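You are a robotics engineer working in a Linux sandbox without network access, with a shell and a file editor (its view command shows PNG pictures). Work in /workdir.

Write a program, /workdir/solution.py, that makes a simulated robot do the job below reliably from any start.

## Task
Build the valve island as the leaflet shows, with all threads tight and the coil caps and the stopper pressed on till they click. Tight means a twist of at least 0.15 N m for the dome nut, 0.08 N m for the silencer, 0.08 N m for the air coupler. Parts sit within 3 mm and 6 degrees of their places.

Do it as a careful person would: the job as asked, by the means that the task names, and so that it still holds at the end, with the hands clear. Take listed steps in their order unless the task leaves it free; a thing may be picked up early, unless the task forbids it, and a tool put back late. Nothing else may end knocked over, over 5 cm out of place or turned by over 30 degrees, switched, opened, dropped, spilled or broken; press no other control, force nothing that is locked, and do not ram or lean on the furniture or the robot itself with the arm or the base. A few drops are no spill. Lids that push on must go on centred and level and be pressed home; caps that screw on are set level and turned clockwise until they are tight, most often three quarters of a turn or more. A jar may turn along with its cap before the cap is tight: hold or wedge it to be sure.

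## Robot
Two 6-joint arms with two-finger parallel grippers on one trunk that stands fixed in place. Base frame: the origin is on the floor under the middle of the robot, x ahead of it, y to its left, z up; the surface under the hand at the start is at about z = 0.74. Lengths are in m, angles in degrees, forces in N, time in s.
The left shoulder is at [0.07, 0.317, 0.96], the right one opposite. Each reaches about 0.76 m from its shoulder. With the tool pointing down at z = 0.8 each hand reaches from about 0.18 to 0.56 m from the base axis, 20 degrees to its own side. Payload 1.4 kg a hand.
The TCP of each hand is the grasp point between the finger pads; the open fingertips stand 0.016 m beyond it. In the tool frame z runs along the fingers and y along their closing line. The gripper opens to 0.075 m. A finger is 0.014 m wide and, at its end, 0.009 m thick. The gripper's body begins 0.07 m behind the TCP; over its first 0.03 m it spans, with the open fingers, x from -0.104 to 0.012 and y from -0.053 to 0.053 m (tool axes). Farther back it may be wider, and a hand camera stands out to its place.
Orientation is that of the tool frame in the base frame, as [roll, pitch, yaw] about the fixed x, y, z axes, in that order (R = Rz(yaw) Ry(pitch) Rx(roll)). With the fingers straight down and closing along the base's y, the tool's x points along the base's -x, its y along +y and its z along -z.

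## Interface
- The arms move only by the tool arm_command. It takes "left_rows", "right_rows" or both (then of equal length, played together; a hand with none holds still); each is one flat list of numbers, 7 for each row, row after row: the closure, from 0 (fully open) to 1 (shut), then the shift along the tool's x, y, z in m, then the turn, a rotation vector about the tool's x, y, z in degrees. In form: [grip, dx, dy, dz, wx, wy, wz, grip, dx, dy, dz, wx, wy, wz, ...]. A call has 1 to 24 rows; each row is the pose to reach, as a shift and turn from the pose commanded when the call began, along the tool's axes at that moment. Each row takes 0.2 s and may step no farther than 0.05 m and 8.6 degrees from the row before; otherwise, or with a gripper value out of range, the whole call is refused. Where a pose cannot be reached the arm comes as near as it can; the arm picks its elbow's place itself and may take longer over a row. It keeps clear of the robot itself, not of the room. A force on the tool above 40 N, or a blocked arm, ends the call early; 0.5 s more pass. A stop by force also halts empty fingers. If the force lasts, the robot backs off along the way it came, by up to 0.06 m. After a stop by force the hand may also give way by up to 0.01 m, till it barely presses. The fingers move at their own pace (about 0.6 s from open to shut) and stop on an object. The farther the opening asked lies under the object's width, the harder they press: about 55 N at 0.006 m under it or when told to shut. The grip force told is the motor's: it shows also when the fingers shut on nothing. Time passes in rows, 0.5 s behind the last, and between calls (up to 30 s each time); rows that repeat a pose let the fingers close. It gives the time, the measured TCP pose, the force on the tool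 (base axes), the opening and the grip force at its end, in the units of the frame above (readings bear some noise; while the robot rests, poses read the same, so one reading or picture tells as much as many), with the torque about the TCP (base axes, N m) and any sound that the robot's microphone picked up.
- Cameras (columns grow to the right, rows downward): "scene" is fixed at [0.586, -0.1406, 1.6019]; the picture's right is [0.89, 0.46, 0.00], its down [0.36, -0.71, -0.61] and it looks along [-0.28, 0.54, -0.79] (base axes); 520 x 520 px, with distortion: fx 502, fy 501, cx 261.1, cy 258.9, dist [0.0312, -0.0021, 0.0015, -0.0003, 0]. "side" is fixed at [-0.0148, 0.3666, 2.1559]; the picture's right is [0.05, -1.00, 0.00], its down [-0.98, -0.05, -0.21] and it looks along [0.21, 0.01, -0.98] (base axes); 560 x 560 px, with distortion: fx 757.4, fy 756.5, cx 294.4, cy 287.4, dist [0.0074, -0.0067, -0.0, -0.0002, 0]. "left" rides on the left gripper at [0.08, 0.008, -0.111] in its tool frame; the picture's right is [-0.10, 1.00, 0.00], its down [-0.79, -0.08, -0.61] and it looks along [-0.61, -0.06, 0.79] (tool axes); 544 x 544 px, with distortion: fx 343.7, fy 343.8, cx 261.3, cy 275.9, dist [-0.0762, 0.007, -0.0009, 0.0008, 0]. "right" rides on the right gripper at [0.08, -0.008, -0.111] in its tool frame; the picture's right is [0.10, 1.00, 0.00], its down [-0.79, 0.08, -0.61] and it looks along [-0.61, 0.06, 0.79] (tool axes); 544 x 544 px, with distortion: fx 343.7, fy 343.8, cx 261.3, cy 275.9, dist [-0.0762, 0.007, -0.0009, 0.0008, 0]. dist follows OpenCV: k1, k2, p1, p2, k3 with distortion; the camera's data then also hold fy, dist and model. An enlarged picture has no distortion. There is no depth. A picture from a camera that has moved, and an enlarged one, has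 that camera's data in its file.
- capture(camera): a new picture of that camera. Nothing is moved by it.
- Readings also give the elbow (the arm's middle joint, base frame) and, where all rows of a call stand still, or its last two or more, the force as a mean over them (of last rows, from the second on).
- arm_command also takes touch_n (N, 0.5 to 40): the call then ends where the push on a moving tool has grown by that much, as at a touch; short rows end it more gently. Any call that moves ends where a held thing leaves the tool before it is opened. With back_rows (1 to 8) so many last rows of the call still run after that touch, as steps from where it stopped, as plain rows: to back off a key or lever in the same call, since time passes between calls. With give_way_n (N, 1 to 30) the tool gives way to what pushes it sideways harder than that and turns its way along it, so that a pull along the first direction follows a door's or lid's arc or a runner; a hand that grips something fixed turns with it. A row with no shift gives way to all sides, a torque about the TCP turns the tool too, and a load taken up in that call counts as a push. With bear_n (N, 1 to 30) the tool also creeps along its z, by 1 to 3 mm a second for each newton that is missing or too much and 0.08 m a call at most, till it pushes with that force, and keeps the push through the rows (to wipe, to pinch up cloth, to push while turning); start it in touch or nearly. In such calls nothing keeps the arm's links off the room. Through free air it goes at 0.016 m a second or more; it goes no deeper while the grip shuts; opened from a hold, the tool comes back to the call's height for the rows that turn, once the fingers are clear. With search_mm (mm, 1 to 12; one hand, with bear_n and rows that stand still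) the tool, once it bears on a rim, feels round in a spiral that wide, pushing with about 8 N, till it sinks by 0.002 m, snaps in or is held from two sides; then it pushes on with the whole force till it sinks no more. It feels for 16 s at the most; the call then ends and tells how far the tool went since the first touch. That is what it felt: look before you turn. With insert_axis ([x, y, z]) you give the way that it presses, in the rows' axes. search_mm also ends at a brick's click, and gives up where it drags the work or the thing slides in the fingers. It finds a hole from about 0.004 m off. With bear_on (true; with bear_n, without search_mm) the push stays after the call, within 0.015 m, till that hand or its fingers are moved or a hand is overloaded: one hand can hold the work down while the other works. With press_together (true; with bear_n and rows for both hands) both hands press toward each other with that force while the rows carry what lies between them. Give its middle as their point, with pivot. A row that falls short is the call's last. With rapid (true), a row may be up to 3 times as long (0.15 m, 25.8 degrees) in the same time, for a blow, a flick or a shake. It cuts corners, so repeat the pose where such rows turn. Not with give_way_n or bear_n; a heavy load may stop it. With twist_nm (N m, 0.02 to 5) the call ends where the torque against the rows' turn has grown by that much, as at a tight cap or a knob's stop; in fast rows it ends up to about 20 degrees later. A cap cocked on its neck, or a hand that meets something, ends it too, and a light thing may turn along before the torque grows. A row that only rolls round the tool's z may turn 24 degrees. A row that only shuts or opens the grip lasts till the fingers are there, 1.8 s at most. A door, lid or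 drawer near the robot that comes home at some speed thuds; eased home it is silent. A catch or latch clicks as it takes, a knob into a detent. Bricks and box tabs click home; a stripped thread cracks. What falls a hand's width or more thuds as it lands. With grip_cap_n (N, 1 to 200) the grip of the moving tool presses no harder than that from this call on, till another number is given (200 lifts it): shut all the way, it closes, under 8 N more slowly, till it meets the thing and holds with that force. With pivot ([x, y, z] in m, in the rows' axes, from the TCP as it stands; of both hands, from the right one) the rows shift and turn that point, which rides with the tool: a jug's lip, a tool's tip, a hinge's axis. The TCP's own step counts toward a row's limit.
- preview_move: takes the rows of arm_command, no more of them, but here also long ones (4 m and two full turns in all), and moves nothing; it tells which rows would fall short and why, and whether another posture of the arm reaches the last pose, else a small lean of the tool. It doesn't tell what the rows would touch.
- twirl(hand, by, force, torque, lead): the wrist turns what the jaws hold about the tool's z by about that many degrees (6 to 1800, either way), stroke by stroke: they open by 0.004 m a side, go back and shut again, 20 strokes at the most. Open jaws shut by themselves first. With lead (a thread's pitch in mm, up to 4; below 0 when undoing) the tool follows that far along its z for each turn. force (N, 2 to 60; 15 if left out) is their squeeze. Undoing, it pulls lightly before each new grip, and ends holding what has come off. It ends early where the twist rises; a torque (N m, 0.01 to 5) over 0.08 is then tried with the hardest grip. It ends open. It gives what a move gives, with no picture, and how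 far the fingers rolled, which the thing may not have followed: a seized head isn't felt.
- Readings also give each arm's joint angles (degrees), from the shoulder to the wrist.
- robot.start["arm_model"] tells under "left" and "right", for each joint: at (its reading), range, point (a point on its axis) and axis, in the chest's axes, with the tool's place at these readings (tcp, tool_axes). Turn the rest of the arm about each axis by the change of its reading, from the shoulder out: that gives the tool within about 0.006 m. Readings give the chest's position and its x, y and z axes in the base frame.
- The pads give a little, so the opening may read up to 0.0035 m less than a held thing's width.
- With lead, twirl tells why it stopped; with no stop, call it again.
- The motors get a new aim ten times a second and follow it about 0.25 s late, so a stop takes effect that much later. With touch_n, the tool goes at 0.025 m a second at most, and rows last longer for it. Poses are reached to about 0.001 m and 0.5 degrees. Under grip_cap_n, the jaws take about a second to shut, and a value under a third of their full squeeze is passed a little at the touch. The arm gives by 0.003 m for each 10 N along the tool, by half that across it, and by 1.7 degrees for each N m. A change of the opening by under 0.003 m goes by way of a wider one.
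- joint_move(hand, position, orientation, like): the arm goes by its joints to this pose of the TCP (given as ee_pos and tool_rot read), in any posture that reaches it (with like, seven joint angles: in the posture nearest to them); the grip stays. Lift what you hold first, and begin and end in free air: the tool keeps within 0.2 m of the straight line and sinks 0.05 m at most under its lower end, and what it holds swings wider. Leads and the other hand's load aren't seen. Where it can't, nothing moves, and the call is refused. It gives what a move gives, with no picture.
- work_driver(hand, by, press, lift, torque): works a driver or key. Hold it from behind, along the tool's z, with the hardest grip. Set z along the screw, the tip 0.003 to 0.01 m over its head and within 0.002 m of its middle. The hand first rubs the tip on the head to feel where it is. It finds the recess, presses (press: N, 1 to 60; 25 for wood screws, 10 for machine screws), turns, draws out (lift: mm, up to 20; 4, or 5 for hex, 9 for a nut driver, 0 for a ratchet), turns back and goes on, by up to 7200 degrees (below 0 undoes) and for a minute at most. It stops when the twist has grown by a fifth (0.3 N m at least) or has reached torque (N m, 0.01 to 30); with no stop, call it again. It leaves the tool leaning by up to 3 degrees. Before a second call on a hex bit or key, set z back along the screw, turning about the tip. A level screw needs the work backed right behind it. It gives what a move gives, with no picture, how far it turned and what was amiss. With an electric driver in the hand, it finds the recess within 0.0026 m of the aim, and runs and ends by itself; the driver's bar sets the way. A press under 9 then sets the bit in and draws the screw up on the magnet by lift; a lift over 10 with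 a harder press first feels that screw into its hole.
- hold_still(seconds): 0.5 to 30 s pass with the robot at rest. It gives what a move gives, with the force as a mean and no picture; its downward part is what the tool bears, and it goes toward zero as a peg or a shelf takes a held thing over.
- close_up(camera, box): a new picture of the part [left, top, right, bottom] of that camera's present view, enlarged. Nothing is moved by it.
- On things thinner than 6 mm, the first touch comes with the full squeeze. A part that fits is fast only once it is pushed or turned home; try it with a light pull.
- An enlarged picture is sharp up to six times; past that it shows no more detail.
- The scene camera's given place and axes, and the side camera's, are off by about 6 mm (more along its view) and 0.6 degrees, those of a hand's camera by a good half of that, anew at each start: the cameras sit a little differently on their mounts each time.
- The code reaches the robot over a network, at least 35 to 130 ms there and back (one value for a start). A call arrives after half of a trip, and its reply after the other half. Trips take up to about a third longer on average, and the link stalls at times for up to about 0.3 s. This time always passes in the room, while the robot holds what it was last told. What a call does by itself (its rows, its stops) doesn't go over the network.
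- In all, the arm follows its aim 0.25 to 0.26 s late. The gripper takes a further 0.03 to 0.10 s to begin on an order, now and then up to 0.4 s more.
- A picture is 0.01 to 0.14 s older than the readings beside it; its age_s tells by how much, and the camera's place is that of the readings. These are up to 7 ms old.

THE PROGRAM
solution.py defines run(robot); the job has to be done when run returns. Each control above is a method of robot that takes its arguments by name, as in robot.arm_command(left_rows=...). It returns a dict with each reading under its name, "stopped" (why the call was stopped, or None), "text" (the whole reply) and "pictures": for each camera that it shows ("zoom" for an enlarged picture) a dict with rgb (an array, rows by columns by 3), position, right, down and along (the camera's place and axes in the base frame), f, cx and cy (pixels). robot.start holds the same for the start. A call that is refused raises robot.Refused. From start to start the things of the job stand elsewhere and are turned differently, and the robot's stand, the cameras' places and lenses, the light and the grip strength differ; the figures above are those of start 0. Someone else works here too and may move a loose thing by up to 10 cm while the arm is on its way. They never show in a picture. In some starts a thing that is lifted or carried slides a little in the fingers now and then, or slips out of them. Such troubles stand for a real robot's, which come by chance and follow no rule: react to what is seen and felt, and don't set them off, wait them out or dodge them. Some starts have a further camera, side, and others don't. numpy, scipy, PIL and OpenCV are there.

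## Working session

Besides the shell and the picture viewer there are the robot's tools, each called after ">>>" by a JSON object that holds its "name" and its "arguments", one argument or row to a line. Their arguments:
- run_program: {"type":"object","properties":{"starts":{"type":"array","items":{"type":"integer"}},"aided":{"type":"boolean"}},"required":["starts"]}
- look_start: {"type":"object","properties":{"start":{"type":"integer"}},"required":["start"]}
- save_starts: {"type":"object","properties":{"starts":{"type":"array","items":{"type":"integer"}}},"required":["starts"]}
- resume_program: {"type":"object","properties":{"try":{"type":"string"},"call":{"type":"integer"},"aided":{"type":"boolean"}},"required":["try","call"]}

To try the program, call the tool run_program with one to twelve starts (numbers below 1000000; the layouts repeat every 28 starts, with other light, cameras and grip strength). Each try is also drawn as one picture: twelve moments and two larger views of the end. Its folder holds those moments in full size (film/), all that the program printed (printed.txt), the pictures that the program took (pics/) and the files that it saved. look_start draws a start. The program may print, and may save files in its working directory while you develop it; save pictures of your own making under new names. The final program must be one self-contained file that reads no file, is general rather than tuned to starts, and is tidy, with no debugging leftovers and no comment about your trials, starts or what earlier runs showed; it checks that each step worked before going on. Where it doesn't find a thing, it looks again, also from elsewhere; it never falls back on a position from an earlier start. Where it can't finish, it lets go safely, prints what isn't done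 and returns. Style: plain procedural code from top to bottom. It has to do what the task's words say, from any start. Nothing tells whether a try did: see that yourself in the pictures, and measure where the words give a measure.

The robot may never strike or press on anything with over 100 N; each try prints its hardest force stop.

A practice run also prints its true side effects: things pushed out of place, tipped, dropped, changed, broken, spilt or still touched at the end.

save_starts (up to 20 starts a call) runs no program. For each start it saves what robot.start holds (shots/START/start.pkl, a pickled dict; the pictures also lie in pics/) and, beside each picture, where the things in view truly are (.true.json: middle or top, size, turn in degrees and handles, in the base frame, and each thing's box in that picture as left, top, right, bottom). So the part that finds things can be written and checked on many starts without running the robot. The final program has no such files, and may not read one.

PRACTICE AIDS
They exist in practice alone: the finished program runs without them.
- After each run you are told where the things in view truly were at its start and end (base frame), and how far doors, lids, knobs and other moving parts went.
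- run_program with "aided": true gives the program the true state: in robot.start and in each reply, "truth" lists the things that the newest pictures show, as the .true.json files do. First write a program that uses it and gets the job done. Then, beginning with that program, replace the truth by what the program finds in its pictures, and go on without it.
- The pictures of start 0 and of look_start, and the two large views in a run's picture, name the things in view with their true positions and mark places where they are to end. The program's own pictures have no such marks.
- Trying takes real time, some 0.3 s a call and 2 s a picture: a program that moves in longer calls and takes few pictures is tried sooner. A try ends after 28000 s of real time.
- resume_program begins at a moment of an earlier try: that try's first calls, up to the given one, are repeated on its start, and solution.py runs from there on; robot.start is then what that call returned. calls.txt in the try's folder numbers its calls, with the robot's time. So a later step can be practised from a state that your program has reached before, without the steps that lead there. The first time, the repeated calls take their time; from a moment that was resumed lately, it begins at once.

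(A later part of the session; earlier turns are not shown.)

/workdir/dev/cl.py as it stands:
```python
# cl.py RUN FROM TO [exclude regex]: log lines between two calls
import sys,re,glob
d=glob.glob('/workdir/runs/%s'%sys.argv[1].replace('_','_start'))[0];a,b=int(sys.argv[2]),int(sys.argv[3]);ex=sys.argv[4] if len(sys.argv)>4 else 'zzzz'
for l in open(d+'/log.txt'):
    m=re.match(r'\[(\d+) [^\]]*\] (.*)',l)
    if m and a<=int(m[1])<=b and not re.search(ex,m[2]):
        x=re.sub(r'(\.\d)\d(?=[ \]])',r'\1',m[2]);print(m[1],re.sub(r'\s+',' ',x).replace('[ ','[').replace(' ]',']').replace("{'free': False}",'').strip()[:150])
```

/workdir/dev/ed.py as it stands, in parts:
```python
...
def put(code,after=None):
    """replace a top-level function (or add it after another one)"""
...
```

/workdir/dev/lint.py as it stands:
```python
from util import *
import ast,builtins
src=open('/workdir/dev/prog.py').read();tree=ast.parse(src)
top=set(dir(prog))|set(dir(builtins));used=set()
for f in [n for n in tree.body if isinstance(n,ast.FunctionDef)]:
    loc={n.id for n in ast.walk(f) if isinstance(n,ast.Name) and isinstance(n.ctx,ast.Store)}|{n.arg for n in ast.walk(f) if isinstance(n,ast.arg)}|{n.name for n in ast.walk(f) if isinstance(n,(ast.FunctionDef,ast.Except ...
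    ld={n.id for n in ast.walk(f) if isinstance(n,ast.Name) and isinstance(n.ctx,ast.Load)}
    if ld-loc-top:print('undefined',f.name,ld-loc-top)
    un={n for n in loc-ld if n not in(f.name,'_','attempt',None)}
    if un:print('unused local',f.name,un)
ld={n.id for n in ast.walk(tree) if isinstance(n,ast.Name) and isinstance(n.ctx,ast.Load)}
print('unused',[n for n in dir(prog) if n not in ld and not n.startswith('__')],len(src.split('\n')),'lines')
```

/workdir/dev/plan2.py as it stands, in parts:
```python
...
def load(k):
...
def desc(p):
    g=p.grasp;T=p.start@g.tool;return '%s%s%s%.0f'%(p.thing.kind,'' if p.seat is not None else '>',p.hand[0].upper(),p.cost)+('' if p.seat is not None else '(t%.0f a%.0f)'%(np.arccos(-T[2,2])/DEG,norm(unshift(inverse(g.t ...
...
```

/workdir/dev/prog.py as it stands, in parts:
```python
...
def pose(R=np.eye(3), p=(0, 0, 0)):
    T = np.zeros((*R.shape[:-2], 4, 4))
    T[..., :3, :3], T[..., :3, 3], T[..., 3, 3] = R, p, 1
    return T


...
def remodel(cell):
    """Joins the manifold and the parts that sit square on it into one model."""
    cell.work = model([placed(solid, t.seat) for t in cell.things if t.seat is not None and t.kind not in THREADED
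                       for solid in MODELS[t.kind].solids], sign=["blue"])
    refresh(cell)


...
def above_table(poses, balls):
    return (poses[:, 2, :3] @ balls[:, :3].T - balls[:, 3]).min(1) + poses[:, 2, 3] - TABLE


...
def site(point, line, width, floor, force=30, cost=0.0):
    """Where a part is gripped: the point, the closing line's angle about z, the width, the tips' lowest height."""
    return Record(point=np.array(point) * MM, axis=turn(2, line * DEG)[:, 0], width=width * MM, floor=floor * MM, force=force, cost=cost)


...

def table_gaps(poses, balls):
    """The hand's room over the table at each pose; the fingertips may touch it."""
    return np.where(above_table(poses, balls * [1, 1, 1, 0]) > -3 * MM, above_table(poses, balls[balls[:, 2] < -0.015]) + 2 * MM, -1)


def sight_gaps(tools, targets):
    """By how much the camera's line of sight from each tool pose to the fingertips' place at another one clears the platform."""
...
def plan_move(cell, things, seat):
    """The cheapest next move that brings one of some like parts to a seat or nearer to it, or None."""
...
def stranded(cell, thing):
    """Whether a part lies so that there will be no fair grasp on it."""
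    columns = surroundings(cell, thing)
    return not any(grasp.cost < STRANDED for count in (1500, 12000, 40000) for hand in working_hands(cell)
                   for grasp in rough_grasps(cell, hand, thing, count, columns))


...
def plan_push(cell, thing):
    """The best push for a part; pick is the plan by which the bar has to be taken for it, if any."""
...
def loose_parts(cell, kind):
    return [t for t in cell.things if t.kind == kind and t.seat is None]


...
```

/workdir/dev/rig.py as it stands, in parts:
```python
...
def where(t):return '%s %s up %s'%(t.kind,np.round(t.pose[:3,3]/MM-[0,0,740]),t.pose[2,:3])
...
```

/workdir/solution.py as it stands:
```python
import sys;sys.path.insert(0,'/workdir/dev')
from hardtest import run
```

```bash
cd /workdir; cat dev/ed.py; cat dev/plan2.py | head -40; cat dev/hardtest.py; python dev/cl.py 035_143 255 330 'measure|STOCK' | cut -c1-200 | grep -v 'drive.*z [0-9][0-9][0-9]' | head -60
```

```text
import glob,re
def sub(old,new,count=1):
    hits=[f for f in sorted(glob.glob('/workdir/src/*.py')) if old in open(f).read()]
    assert len(hits)==1,(len(hits),old[:80])
    s=open(hits[0]).read();assert count==0 or s.count(old)==count,(s.count(old),old[:80]);open(hits[0],'w').write(s.replace(old,new))
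def put(code,after=None):
    """replace a top-level function (or add it after another one)"""
    code=code.strip('\n')+'\n';name=re.match(r'def (\w+)',code).group(1)
    for f in sorted(glob.glob('/workdir/src/*.py')):
        s=open(f).read();m=re.search(r'^def %s\(.*?(?=\n\n\n\S|\Z)'%(after or name),s,re.S|re.M)
        if m:
            old=m.group(0);tail='\n' if old.endswith('\n') else ''
            new=(old.rstrip('\n')+'\n\n\n' if after else '')+code.rstrip('\n')+tail
            open(f,'w').write(s[:m.start()]+new+s[m.end():]);return
    raise Exception('no '+name)
def drop(name):
    for f in sorted(glob.glob('/workdir/src/*.py')):
        s=open(f).read();m=re.search(r'\n\n^def %s\(.*?(?:\n(?=\n\n\S)|\Z)'%name,s,re.S|re.M)
        if m:open(f,'w').write(s[:m.start()]+s[m.end():]);return
    raise Exception('no '+name)
from util import *
def load(k):
    cell=pickle.load(open(f'/workdir/dev/inv/{k}.pkl','rb'))
    for a in cell.arms.values():a.easy_elbow=40*DEG
    fix=truth(k)[0].pose@inverse(cell.things[0].pose)
    for t in cell.things:t.pose=fix@t.pose
    set_manifold(cell,cell.things[0].pose,MM);cell.bench=fix@cell.bench
    for t in truth(k)[1:]:
        if shortfall(cell,t.kind)>0 and all(norm((middle_of(t)-middle_of(u))[:2])>.025 for u in cell.things if u.kind==t.kind):cell.things.append(t)
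    cell.ground=ConvexHull(np.vstack([apply(t.pose,MODELS[t.kind].corners)[:,:2] for t in cell.things if t.kind!='leaflet'])).equations
    return cell
def desc(p):
    g=p.grasp;T=p.start@g.tool;return '%s%s%s%.0f'%(p.thing.kind,'' if p.seat is not None else '>',p.hand[0].upper(),p.cost)+('' if p.seat is not None else '(t%.0f a%.0f)'%(np.arccos(-T[2,2])/DEG,norm(unshift(inverse(g.tool)@g.squared)[3:])/DEG))
def one(k):
    cell=load(k);s='';t0=time.time();M=cell.things[0].pose;n=0
    for st in STEPS:
        for seat in st:
            c=loose_parts(cell,seat.kind)
            if not c:
                cell.things.append(Record(kind=seat.kind,pose=M@seat.pose,seat=seat.pose));s+=' ?'+seat.kind;continue
            for i in range(4):
                p=plan_move(cell,c,seat)
                if p is None:t=c[0];s+=' %s--(%.2f,%.2f)'%(seat.kind,*t.pose[:2,3]);break
                t=p.thing
                if p.cost>(9 if p.seat is not None else 17):s+=' '+desc(p)
                if p.seat is not None:break
                cols=obstacles(cell,[t]);spots=free_spots(cell,t.kind,cols);r=plan_release(cell,p.hand,t,p.grasp.squared,p.grasp.site.width,spots,onward_costs(cell,seat,spots,cols),cols)
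                t.pose=r.rest;n+=1;s+='L' if r.rest[2,2]<.9 else ''
            t.seat=seat.pose;t.pose=M@seat.pose
    return '%d %d relays %.0fs'%(k,n,time.time()-t0)+s
if __name__=='__main__':
    from multiprocessing import Pool
    for r in Pool(2).imap(one,[int(a) for a in sys.argv[1:]] or range(28)):print(r,flush=True)
from rig import *
def awkward(cell,t):
    m=middle_of(t)
    return (m[0]<.19 and abs(m[1])<.46) or (t.kind=='bar' and t.pose[2,2]<.7) or min(norm((m-shoulder(h))[:2]) for h in SIDE)>.62
def main(robot):
    cell=prog.new_cell(robot)
    try:
        prog.get_bearings(cell);prog.take_inventory(cell);prog.gather(cell)
    except (RuntimeError,robot.Refused) as e:print('gave up',e)
    upset=False;cell.tried=[];skip=[]
    for k in range(10):
        try:
            if upset:prog.recover(cell)
            upset=False
            ts=[t for t in cell.things if t.kind in WANTED and awkward(cell,t) and t.kind not in skip]
            if not ts:break
            t=ts[0];seat=next(s for s in SEATS if s.kind==t.kind);onward=functools.partial(prog.onward_costs,cell,seat)
            log('WORK hard',where(t));p=prog.plan_relay(cell,t,onward)
            if p.cost==np.inf:log('no plan');skip.append(t.kind);continue
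            log(pl(p),where(t))
            if prog.take(cell,p):prog.put_aside(cell,t,onward);prog.look_closer(cell,t)
        except (RuntimeError,robot.Refused) as e:
            log('MISHAP',repr(e),'in',[x.name for x in traceback.extract_tb(e.__traceback__) if x.name not in('_','<lambda>')][1:]);upset=True;keep('mishap%d'%G.calls,light(cell))
    prog.withdraw(cell);print('left:',[where(t) for t in cell.things if t.kind in WANTED and awkward(cell,t)],{k:prog.shortfall(cell,k) for k in WANTED if prog.shortfall(cell,k)})
run=guarded(main)
255 drive right 5  err [0.4 -1.1 -0.2] dq [-0.1 0.3 -0.5 0.7 -0.0 0.0] F [-1.5 0.7 5.] Mz -0.0 w 21.3 z 53.8
256 drive right 4  err [0.0 0.6 0.2] dq [0.0 -0.0 0.0 -0.0 0.0 0.0] F [-2.7 0.6 3.] Mz -0.0 w 21.3 z 54.3
260 CHECK valve [-0.4 0.1 0.0] [0.2 -0.3 -0.0] manifold [4.7 16.0 0.5]
260 DONE valve
260 WORK bar [0. -12.]
260 no plan
260 WORK push bar [672. -175. -0.] up [0. -0. 1.]
263 no push
263 PUSHED False ['bar [672. -172. -0.] up [-0. -0.0 1.]']
263 MISHAP RuntimeError('no grasp is open on a bar') in ['fetch']
263 RECOVER
273 WORK bar [0. -12.]
273 plan bar right cost 27.6 w 16 tilt 48 relay askew 31 bar [672. -172. -0.] up [-0. -0.0 1.]
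273 WORK push bar [672. -172. -0.] up [-0. -0.0 1.]
277 no push
277 PUSHED False ['bar [672. -173. -0.] up [-0. -0.0 1.]']
277 take bar right gcost 20.6
279 drive right 33 err [-3.7 0.0 -7.] dq [0.1 0.5 -0.0 0.6 -0.0 0.2] F [0.9 0. 0.1] Mz -0.0 w 47.0 z 43.6
281 drive right 6 err [-1.6 -1.4 -3.2] dq [-0.1 0.2 -0.0 0.3 0.1 0.2] F [-3.6 0. 0.7] Mz 0.0 w 47.0 z 25.3
283 drive right 5 err [1.2 -1.7 7.3] dq [-0.3 -0.4 -0.5 0.8 0.7 -0.4] F [-6.8 -2.2 3.6] Mz 0.0 w 47.0 z 21.2
284 shut bar from 47.0 to 0.0 (16.0) site in tool [6.0 2.4 18.0]
284 MISHAP RuntimeError('the fingers missed the bar') in ['fetch', 'take', 'shut_on']
284 RECOVER
286 drive right 4 err [0.7 1.6 5.1] dq [0.0 -0.3 -0.3 0.2 0.2 -0.2] F [1.3 0.6 -1.2] Mz 0.0 w 10.1 z 63.3
297 WORK bar [0. -12.]
297 plan bar right cost 18.4 w 16 tilt 44 relay askew 19 bar [660. -171. -0.] up [0. -0. 1.]
297 take bar right gcost 11.6
299 drive right 13 err [2.8 -5.7 4.7] dq [-0.5 -0.2 -0.4 0.2 -0.1 -0.0] F [1.7 -0.3 0.] Mz 0.0 w 31.4 z 55.3
301 drive right 7 err [-2.2 -0.3 -3.1] dq [0.0 0.1 0.3 0.1 -0.0 0.1] F [-0.3 -1.4 0.] Mz 0.0 w 31.4 z 25.1
303 drive right 5 err [-0.8 -1.0 4.4] dq [-0.2 -0.6 0.2 0.4 0.4 -0.5] F [-0.6 -1.9 5.8] Mz 0.0 w 31.2 z 17.9
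304 shut bar from 31.2 to 15.1 (16.0) site in tool [4.1 -0.1 14.0]
305 drive right 4 err [-4.9 -2.4 -9.8] dq [-0.0 0.6 0.3 0.5 -0.4 0.1] F [0.5 1.1 -3.] Mz 0.0 w 15.1 z 43.4
306 release cost 4.4 [401. -532.] lean 0 up 1.0
307 drive right 21 err [-0.2 5.5 -3.5] dq [0.2 0.3 0.3 -0.1 0.5 -1.1] F [-1.1 0.7 0.] Mz 0.0 w 15.1 z 35.1
309 drive right 6 err [2.2 -1.0 1.7] dq [0.0 -0.0 -0.2 -0.1 0.0 -0.0] F [-2.3 0.2 0.3] Mz 0.0 w 15.1 z 19.2
311 drive right 4 err [11.6 -5.1 8.9] dq [0.2 -0.0 -1.5 -0.4 -0. -0.0] F [1. 0. -1.6] Mz -0.0 w 32.5 z 53.2
311 WORK bar [0. -12.]
311 plan bar right cost 3.2 w 16 tilt 0 bar [403. -533. 0.] up [0. 0. 1.]
311 take bar right gcost 0.0
312 drive right 15 err [-0.4 -1.0 2.1] dq [-0.1 -0.0 -0.3 0.4 0.0 0.1] F [0. 0.4 0.9] Mz 0.0 w 40.1 z 54.1
314 drive right 6 err [1.7 0.4 0.8] dq [0.1 -0.0 -0.2 0.0 -0.0 -0.1] F [-1.9 0. 0.5] Mz 0.0 w 40.1 z 29.8
316 drive right 5 err [2.2 -1.1 1.8] dq [-0.0 -0.1 -0.2 -0.1 0.2 0.1] F [-0.8 0. 1.2] Mz 0.0 w 40.1 z 18.8
317 drive right 4 err [1.0 0.3 0.4] dq [0.0 -0.0 -0.0 -0.0 0.0 -0.1] F [-0.1 0.5 2.5] Mz 0.0 w 40.1 z 17.5
318 shut bar from 40.1 to 15.3 (16.0) site in tool [0.9 -0.5 13.6]
319 drive right 4 err [0.0 0.1 -3.6] dq [0.0 0.6 -0.2 -0.0 -0.1 -0.0] F [-0.2 0.4 -3.6] Mz 0.0 w 15.3 z 48.2
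323 seat off [-0.1 -9.7 27.4] [-1.6 2.6 -0.2] F [0. -0.4 -0.4] M [0.0 0.0 -0.0] w 15.3
325 seat off [-2.1 0.6 25.3] [0.1 1.3 -0.0] F [0.7 -0.4 -0.8] M [0. 0.0 0.0] w 15.3
326 drive right 5 err [0.1 0.5 2.9] dq [-0.0 -0.5 0. 0.2 0.2 0.0] F [0. 0.4 -1.7] Mz 0.0 w 15.3 z 87.1 T
327 seat off [-0.1 0.1 11.9] [0.2 0.2 -0.0] F [0. 0.4 -1.7] M [0.0 0.0 0.0] w 15.3
327 ENTERED bar tries 1 off [-0.0 0.1 11.9] [0.2 0.2 -0.0] F [0. 0.4 -1.7] M [0.0 0.0 0.0] w 15.3
328 drive right 7  err [-1.0 0.8 -1.5] dq [0.0 -0.0 0.3 -0.3 0.3 -0.0] F [-0.2 -0.4 1.5] Mz 0.0 w 15.3 z 73.6
329 drive right 4  err [0.5 -0.5 -0.2] dq [-0.1 0.0 0.0 -0.1 -0. -0.0] F [1.3 0.7 1.5] Mz 0.0 w 15.3 z 73.5
```

```bash
cd /workdir; OMP_NUM_THREADS=1 python dev/top.py 3 19 13 6 0 2
```

```text
(no output)
```

View /workdir/dev/top.png

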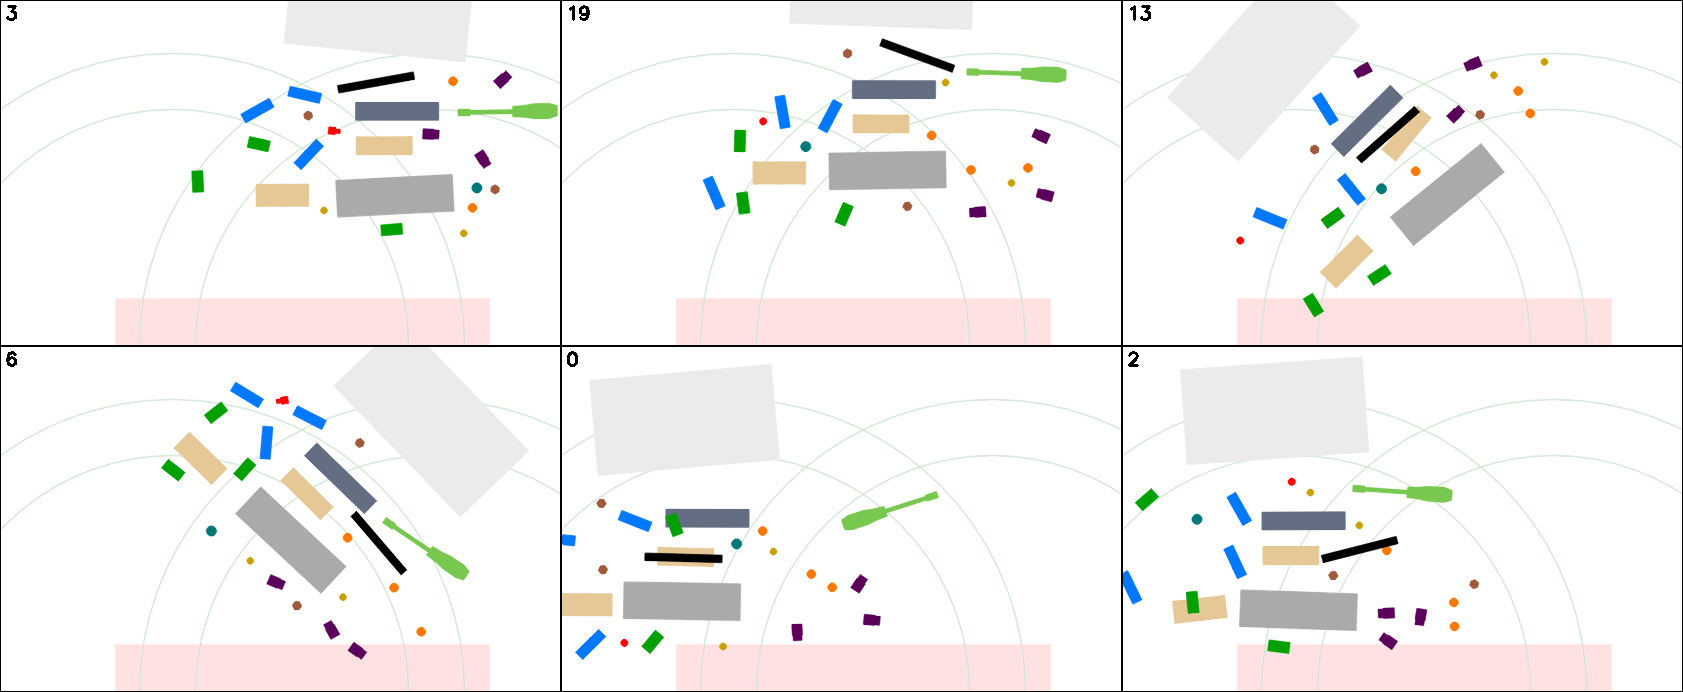

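```bash
cd /workdir/dev; cat > e.py <<'E'
from ed import *
put('''
def table_gaps(poses, balls):
    """The hand's room over the table at each pose; the fingertips may touch it."""
    rest = np.minimum(above_table(poses, balls[balls[:, 2] < -0.015]) + 2 * MM, above_table(poses, balls[(balls[:, 2] < 0) & (balls[:, 0] < -0.02)]) - 2 * MM)
    return np.where(above_table(poses, balls * [1, 1, 1, 0]) > -3 * MM, rest, -1)
''')
E
python e.py; cd ..; cat > dev/t.py <<'E'
from top import *
c=pickle.load(open('/workdir/runs/036_start41/mishap91.pkl','rb'));remodel(c);c.tried=[]
t=min(loose_parts(c,'gasket'),key=lambda t:t.pose[0,3]);print(t.pose[:3,3])
for i in range(2):
    t0=time.time();p=plan_move(c,[t],SEATS[0]);print(desc(p) if p else None,p and p.grasp.cost,time.time()-t0)
    t0=time.time();print('stranded',stranded(c,t),time.time()-t0)
    t0=time.time();P=plan_push(c,t);print(P.cost,P.cost<np.inf and (P.hand,P.way,P.pick and (P.pick.grasp.site.point,P.pick.cost)),time.time()-t0)
E
OMP_NUM_THREADS=1 timeout 500 python dev/t.py
```

```text
[0.15 0.26 0.74]
gasket>L20(t28 a0) 11.468218130719634 4.366763591766357
stranded True 3.096975564956665
31.336038145869267 ('left', array([0.03, 0.1 , 0.  ]), (array([-0.04,  0.  ,  0.  ]), np.float64(30.0))) 9.291319847106934
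gasket>L20(t24 a13) 11.986823142467687 4.280299663543701
stranded True 2.9407830238342285
31.27945924624622 ('left', array([0.03, 0.12, 0.  ]), (array([-0.04,  0.  ,  0.  ]), np.float64(30.0))) 9.600546598434448
```

```bash
cd /workdir; python dev/sm.py 035 | cut -c1-1100; python dev/sm.py 036 | cut -c1-700
```

```text
035_start140 t=344/712/147  open136 | near s s s !130 the fingers missed the nut<take> !132 a pose was out of reach<free_hands,glide> !133 a pose was out of reach<free_hands,glide> !134 a pose was out of reach<free_hands,glide> !135 a pose was out of reach<free_hands,glide> !136 a pose was out of reach<free_hands,glide> !137 a pose was out of reach<free_hands,glide> !138 a pose was out of reach<free_hands,glide>
035_start142 t=2773/4785/905  open97 gas(s s !146 a pose was out of reach<arrive,travel> !146 a pose was out of reach<arrive,travel> !150 the bar is not in the fingers as it was<put_aside,lower_onto> !154 the bar is not in the fingers as it was<put_aside,lower_onto> s !185 the gasket has slid too far in the fingers<fetch> s) gas gas val val(r5) val(r5) bar(e2) nut(15x2318) nut(e4 16x2128) coi(r5) coi(r5 e2) | coil r8 !794 the fingers are held up on their way down<fetch,take> s r23 820  thud !820 the fingers missed the coil<fetch,take> s.. !894 no coil is to be found<> s.. !961 no coil is to be found<> s.. !1024 no coil is to be found<> s !1034 CPU limit<> File "/workdir/dev/rig.py", line 67, in run try:f(Proxy(robot)) ~^^^^^^^^^^^^^^ File "/workdir/runs/035_start142/prog_used.py", line 3151, in run finish_seat(cell, seat) ~~~~~~~~~~~^^^^^^^^^^^^ File "/workdir/dev/rig.py", line 37, in <lambda> f=getattr(prog,name);g=lambda *a,**k:w(f,*a,**k);setattr(prog,name,g);globals()[name]=g;return g ~^^^^^^^^^^ File "/workdir/dev/rig.py", line 138, in _ keep('ck%02d'%[s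 is seat for s in itertoo
035_start143 t=2451/4401/404  open88 gas gas(e4) gas(r12) val val(r10) val(r7 s r8) bar(!263 no grasp is open on a bar<> s r28 !284 the fingers missed the bar<fetch,take> s r18) nut(14x2318) nut(16x2146) coi coi(r5) coi(r9) cap cap cap(e10) sil(e4 11x1077) sil(10x1084) cou(s s r21 13x1078) sto 
035_start144 t=2814/4994/524  open140 gas(e4) gas gas(r14) val(r10) val(r7) val(r6) bar(r16 !342 the bar does not go onto its seat<fetch> s e3) nut(s 15x2324) nut(e2 23x2133) coi coi coi cap cap cap(r12) sil(r10 15x1089) sil(r14 !1118 the manifold is not where it was<grip_seated,hover_seated> s 10x1088) cou(s s r7 13x1094) sto 
035_start145 t=2704/4708/462  open94 gas gas(e2) gas val(s) val(r10 !171 stopped in row 9 (left hand): the held thing l<arrive,travel> s !192 stopped in row 8 (left hand): the held thing l<arrive,travel> s) val(r11) bar(r12) nut(16x2346) nut(17x2126) coi(r5) coi(r10) coi cap(e3) cap cap(r11 !805 the fingers missed the cap<fetch,take> s s r13 830  thud !830 stopped in row 11 (left hand): the held thing <arrive,travel> s r39 r10) sil(12x1081) sil(8x1079) cou(r10 s r46 r16 14x1067) sto(r16 s s r18 s s) 
035_start146 t=2922/4763/965  open173 gas(s s) gas gas(r14) val(r8) val(r11 !253 stopped in row 11 (left hand): the held thing <arrive,travel> s r11) val(r12 e2) bar(s s.. e2) nut(15x2309) nut(16x2127) coi coi(r9) | coil s s.. !827 no coil is to be found<> s.. !900 no coil is to be found<> s.. !976 no coil is to be found<> s.. !1041 no coil is to be found<> s.. !1106 no coil is to be found<> !1106 CPU limit<> File "/workdir/dev/rig.py", line 67, in run try:f(Proxy(robot)) ~^^^^^^^^^^^^^^ File "/workdir/runs/035_start146/prog_used.py", line 3151, in run finish_seat(cell, seat) ~~~~~~~~~~~^^^^^^^^^^^^ File "/workdir/dev/rig.py", line 37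, in <lambda> f=getattr(prog,name);g=lambda *a,**k:w(f,*a,**k);setattr(prog,name,g);globals()[name]=g;return g ~^^^^^^^^^^ File "/workdir/dev/rig.py", line 138, in _ keep('ck%02d'%[s is seat for s in itertools.chain(*STEPS)].index(True),dict(cell=light(cell),calls=G ~^^^^
035_start151 t=2295/4141/328  open100 gas gas(e2) gas(!114 stopped in row 5 (right hand): the arm was blo<take,glide> s e3) val val val(r7 e2) bar nut(14x2319) nut(r10 r12 !425 the fingers missed the nut<fetch,take> s r13 r15 r14 22x2157) coi coi(r6) coi(r8) cap cap cap sil(11x1089) sil(8x1078) cou(e3 12x1075) sto(r10 s) 
035_start153 t=673/1272/304  open109 gas gas(e2) | push r16 s s r27 !130 the fingers missed the gasket<fetch,take> s !142 no grasp is open on a gasket<> s !161 no grasp is open on a gasket<> s !172 no grasp is open on a gasket<> s r29 !188 the fingers missed the gasket<fetch,take> s r35 !202 a pose was out of reach<arrive,travel> s !220 no grasp is open on a gasket<> s r37 !234 a pose was out of reach<arrive,travel> s r35 !250 a pose was out of reach<arrive,travel> s !265 no grasp is open on a gasket<> s !286 no grasp is open on a gasket<> s !297 no grasp is open on a gasket<> s r37 !313 the fingers missed the gasket<fetch,take>
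035_start154 t=2381/4424/424  open91 gas(s) gas(e2) gas val val val(r9) bar nut(22x2318) nut(r10 e2 17x2128) coi coi coi(r6) cap cap cap sil(10x1080) sil(e2 8x1085) cou(!998 the fingers are held up on their way down<screw_in,grip_seated> s 16x1093) sto 
035_start159 t=2384/4541/421  open93 gas gas(e2) gas val(!131 stopped in row 4 (left hand): the held thing l<take,glide> s) val val(r6 s) bar(!232 no grasp is open on a bar<> s r26 !253 the fingers missed the bar<fetch,take> s r34 e9) nut(23x2330) nut(r11 s s 16x2130) coi coi coi cap cap cap(e2) sil(11x1076) sil(r16 9x1079) cou(11x1085) sto 
035_start166 t=2675/4931/434  open99 gas(s e2) gas(r15) gas(r18) val val(r12) val(r16) bar(!365 the bar does not go onto its seat<fetch> s) nut(21x2317) nut(22x2147) coi coi(r5) coi(r6) cap(e2) cap(e4) cap sil(9x1080) sil(r11 9x1093) cou(13x1065) sto(r25) 
035_start167 t=1136/1665/367  open53 gas(e3) gas gas(r12 e2) val val val(r8 e2) | bar r34 r35 r36 r37 r38 r33 r33 r36 r35 r36 r34 r36 r36 r37 r36 r36 r35 r36 r37 r36 r37 r36 r38 r37
036_start140 t=539/800/257  open156 | hard s s s r11 !184 the nut is not in the fingers as it was<take> 187  thud !187 stopped in row 14 (left hand): the held thing <arrive,travel> !187 stopped in row 14 (left hand): the held thing <arrive,travel> s
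036_start142 t=502/731/218  open97 | hard s s s r14 r16
036_start143 t=226/362/79  open92 | hard r11 r9 r24 !102 the fingers missed the bar<take> s
036_start146 t=455/674/175  open96 | hard !72 the coil is not in the fingers as it was<put_aside,lower_onto> s s r10 !108 stopped in row 7 (left hand): the held thing l<arrive,travel> s r12 r18 r13
036_start167 t=193/297/69  open52 | hard r13 r15 r16
036_start41 t=623/806/183  open211 | hard r15 !91 the fingers missed the gasket<take> s r8 r11 !134 the fingers are held up on their way down<take> s r10 r11 r17 !192 the fingers missed the gasket<take> s r12 r21 !233 the fingers missed the gasket<take> s r23 !253 the fingers missed the gasket<take> s r25 !274 the fingers missed the gasket<take>
```

```bash
cd /workdir; (cd dev; python lint.py); printf "import sys;sys.path.insert(0,'/workdir/dev')\nfrom full import run\n" > solution.py; df -h /workdir | tail -1; du -sh runs
```

```text
unused ['run'] 3207 lines
/dev/vda        252G  9.4G   72G  12% /
7.5G	runs
```

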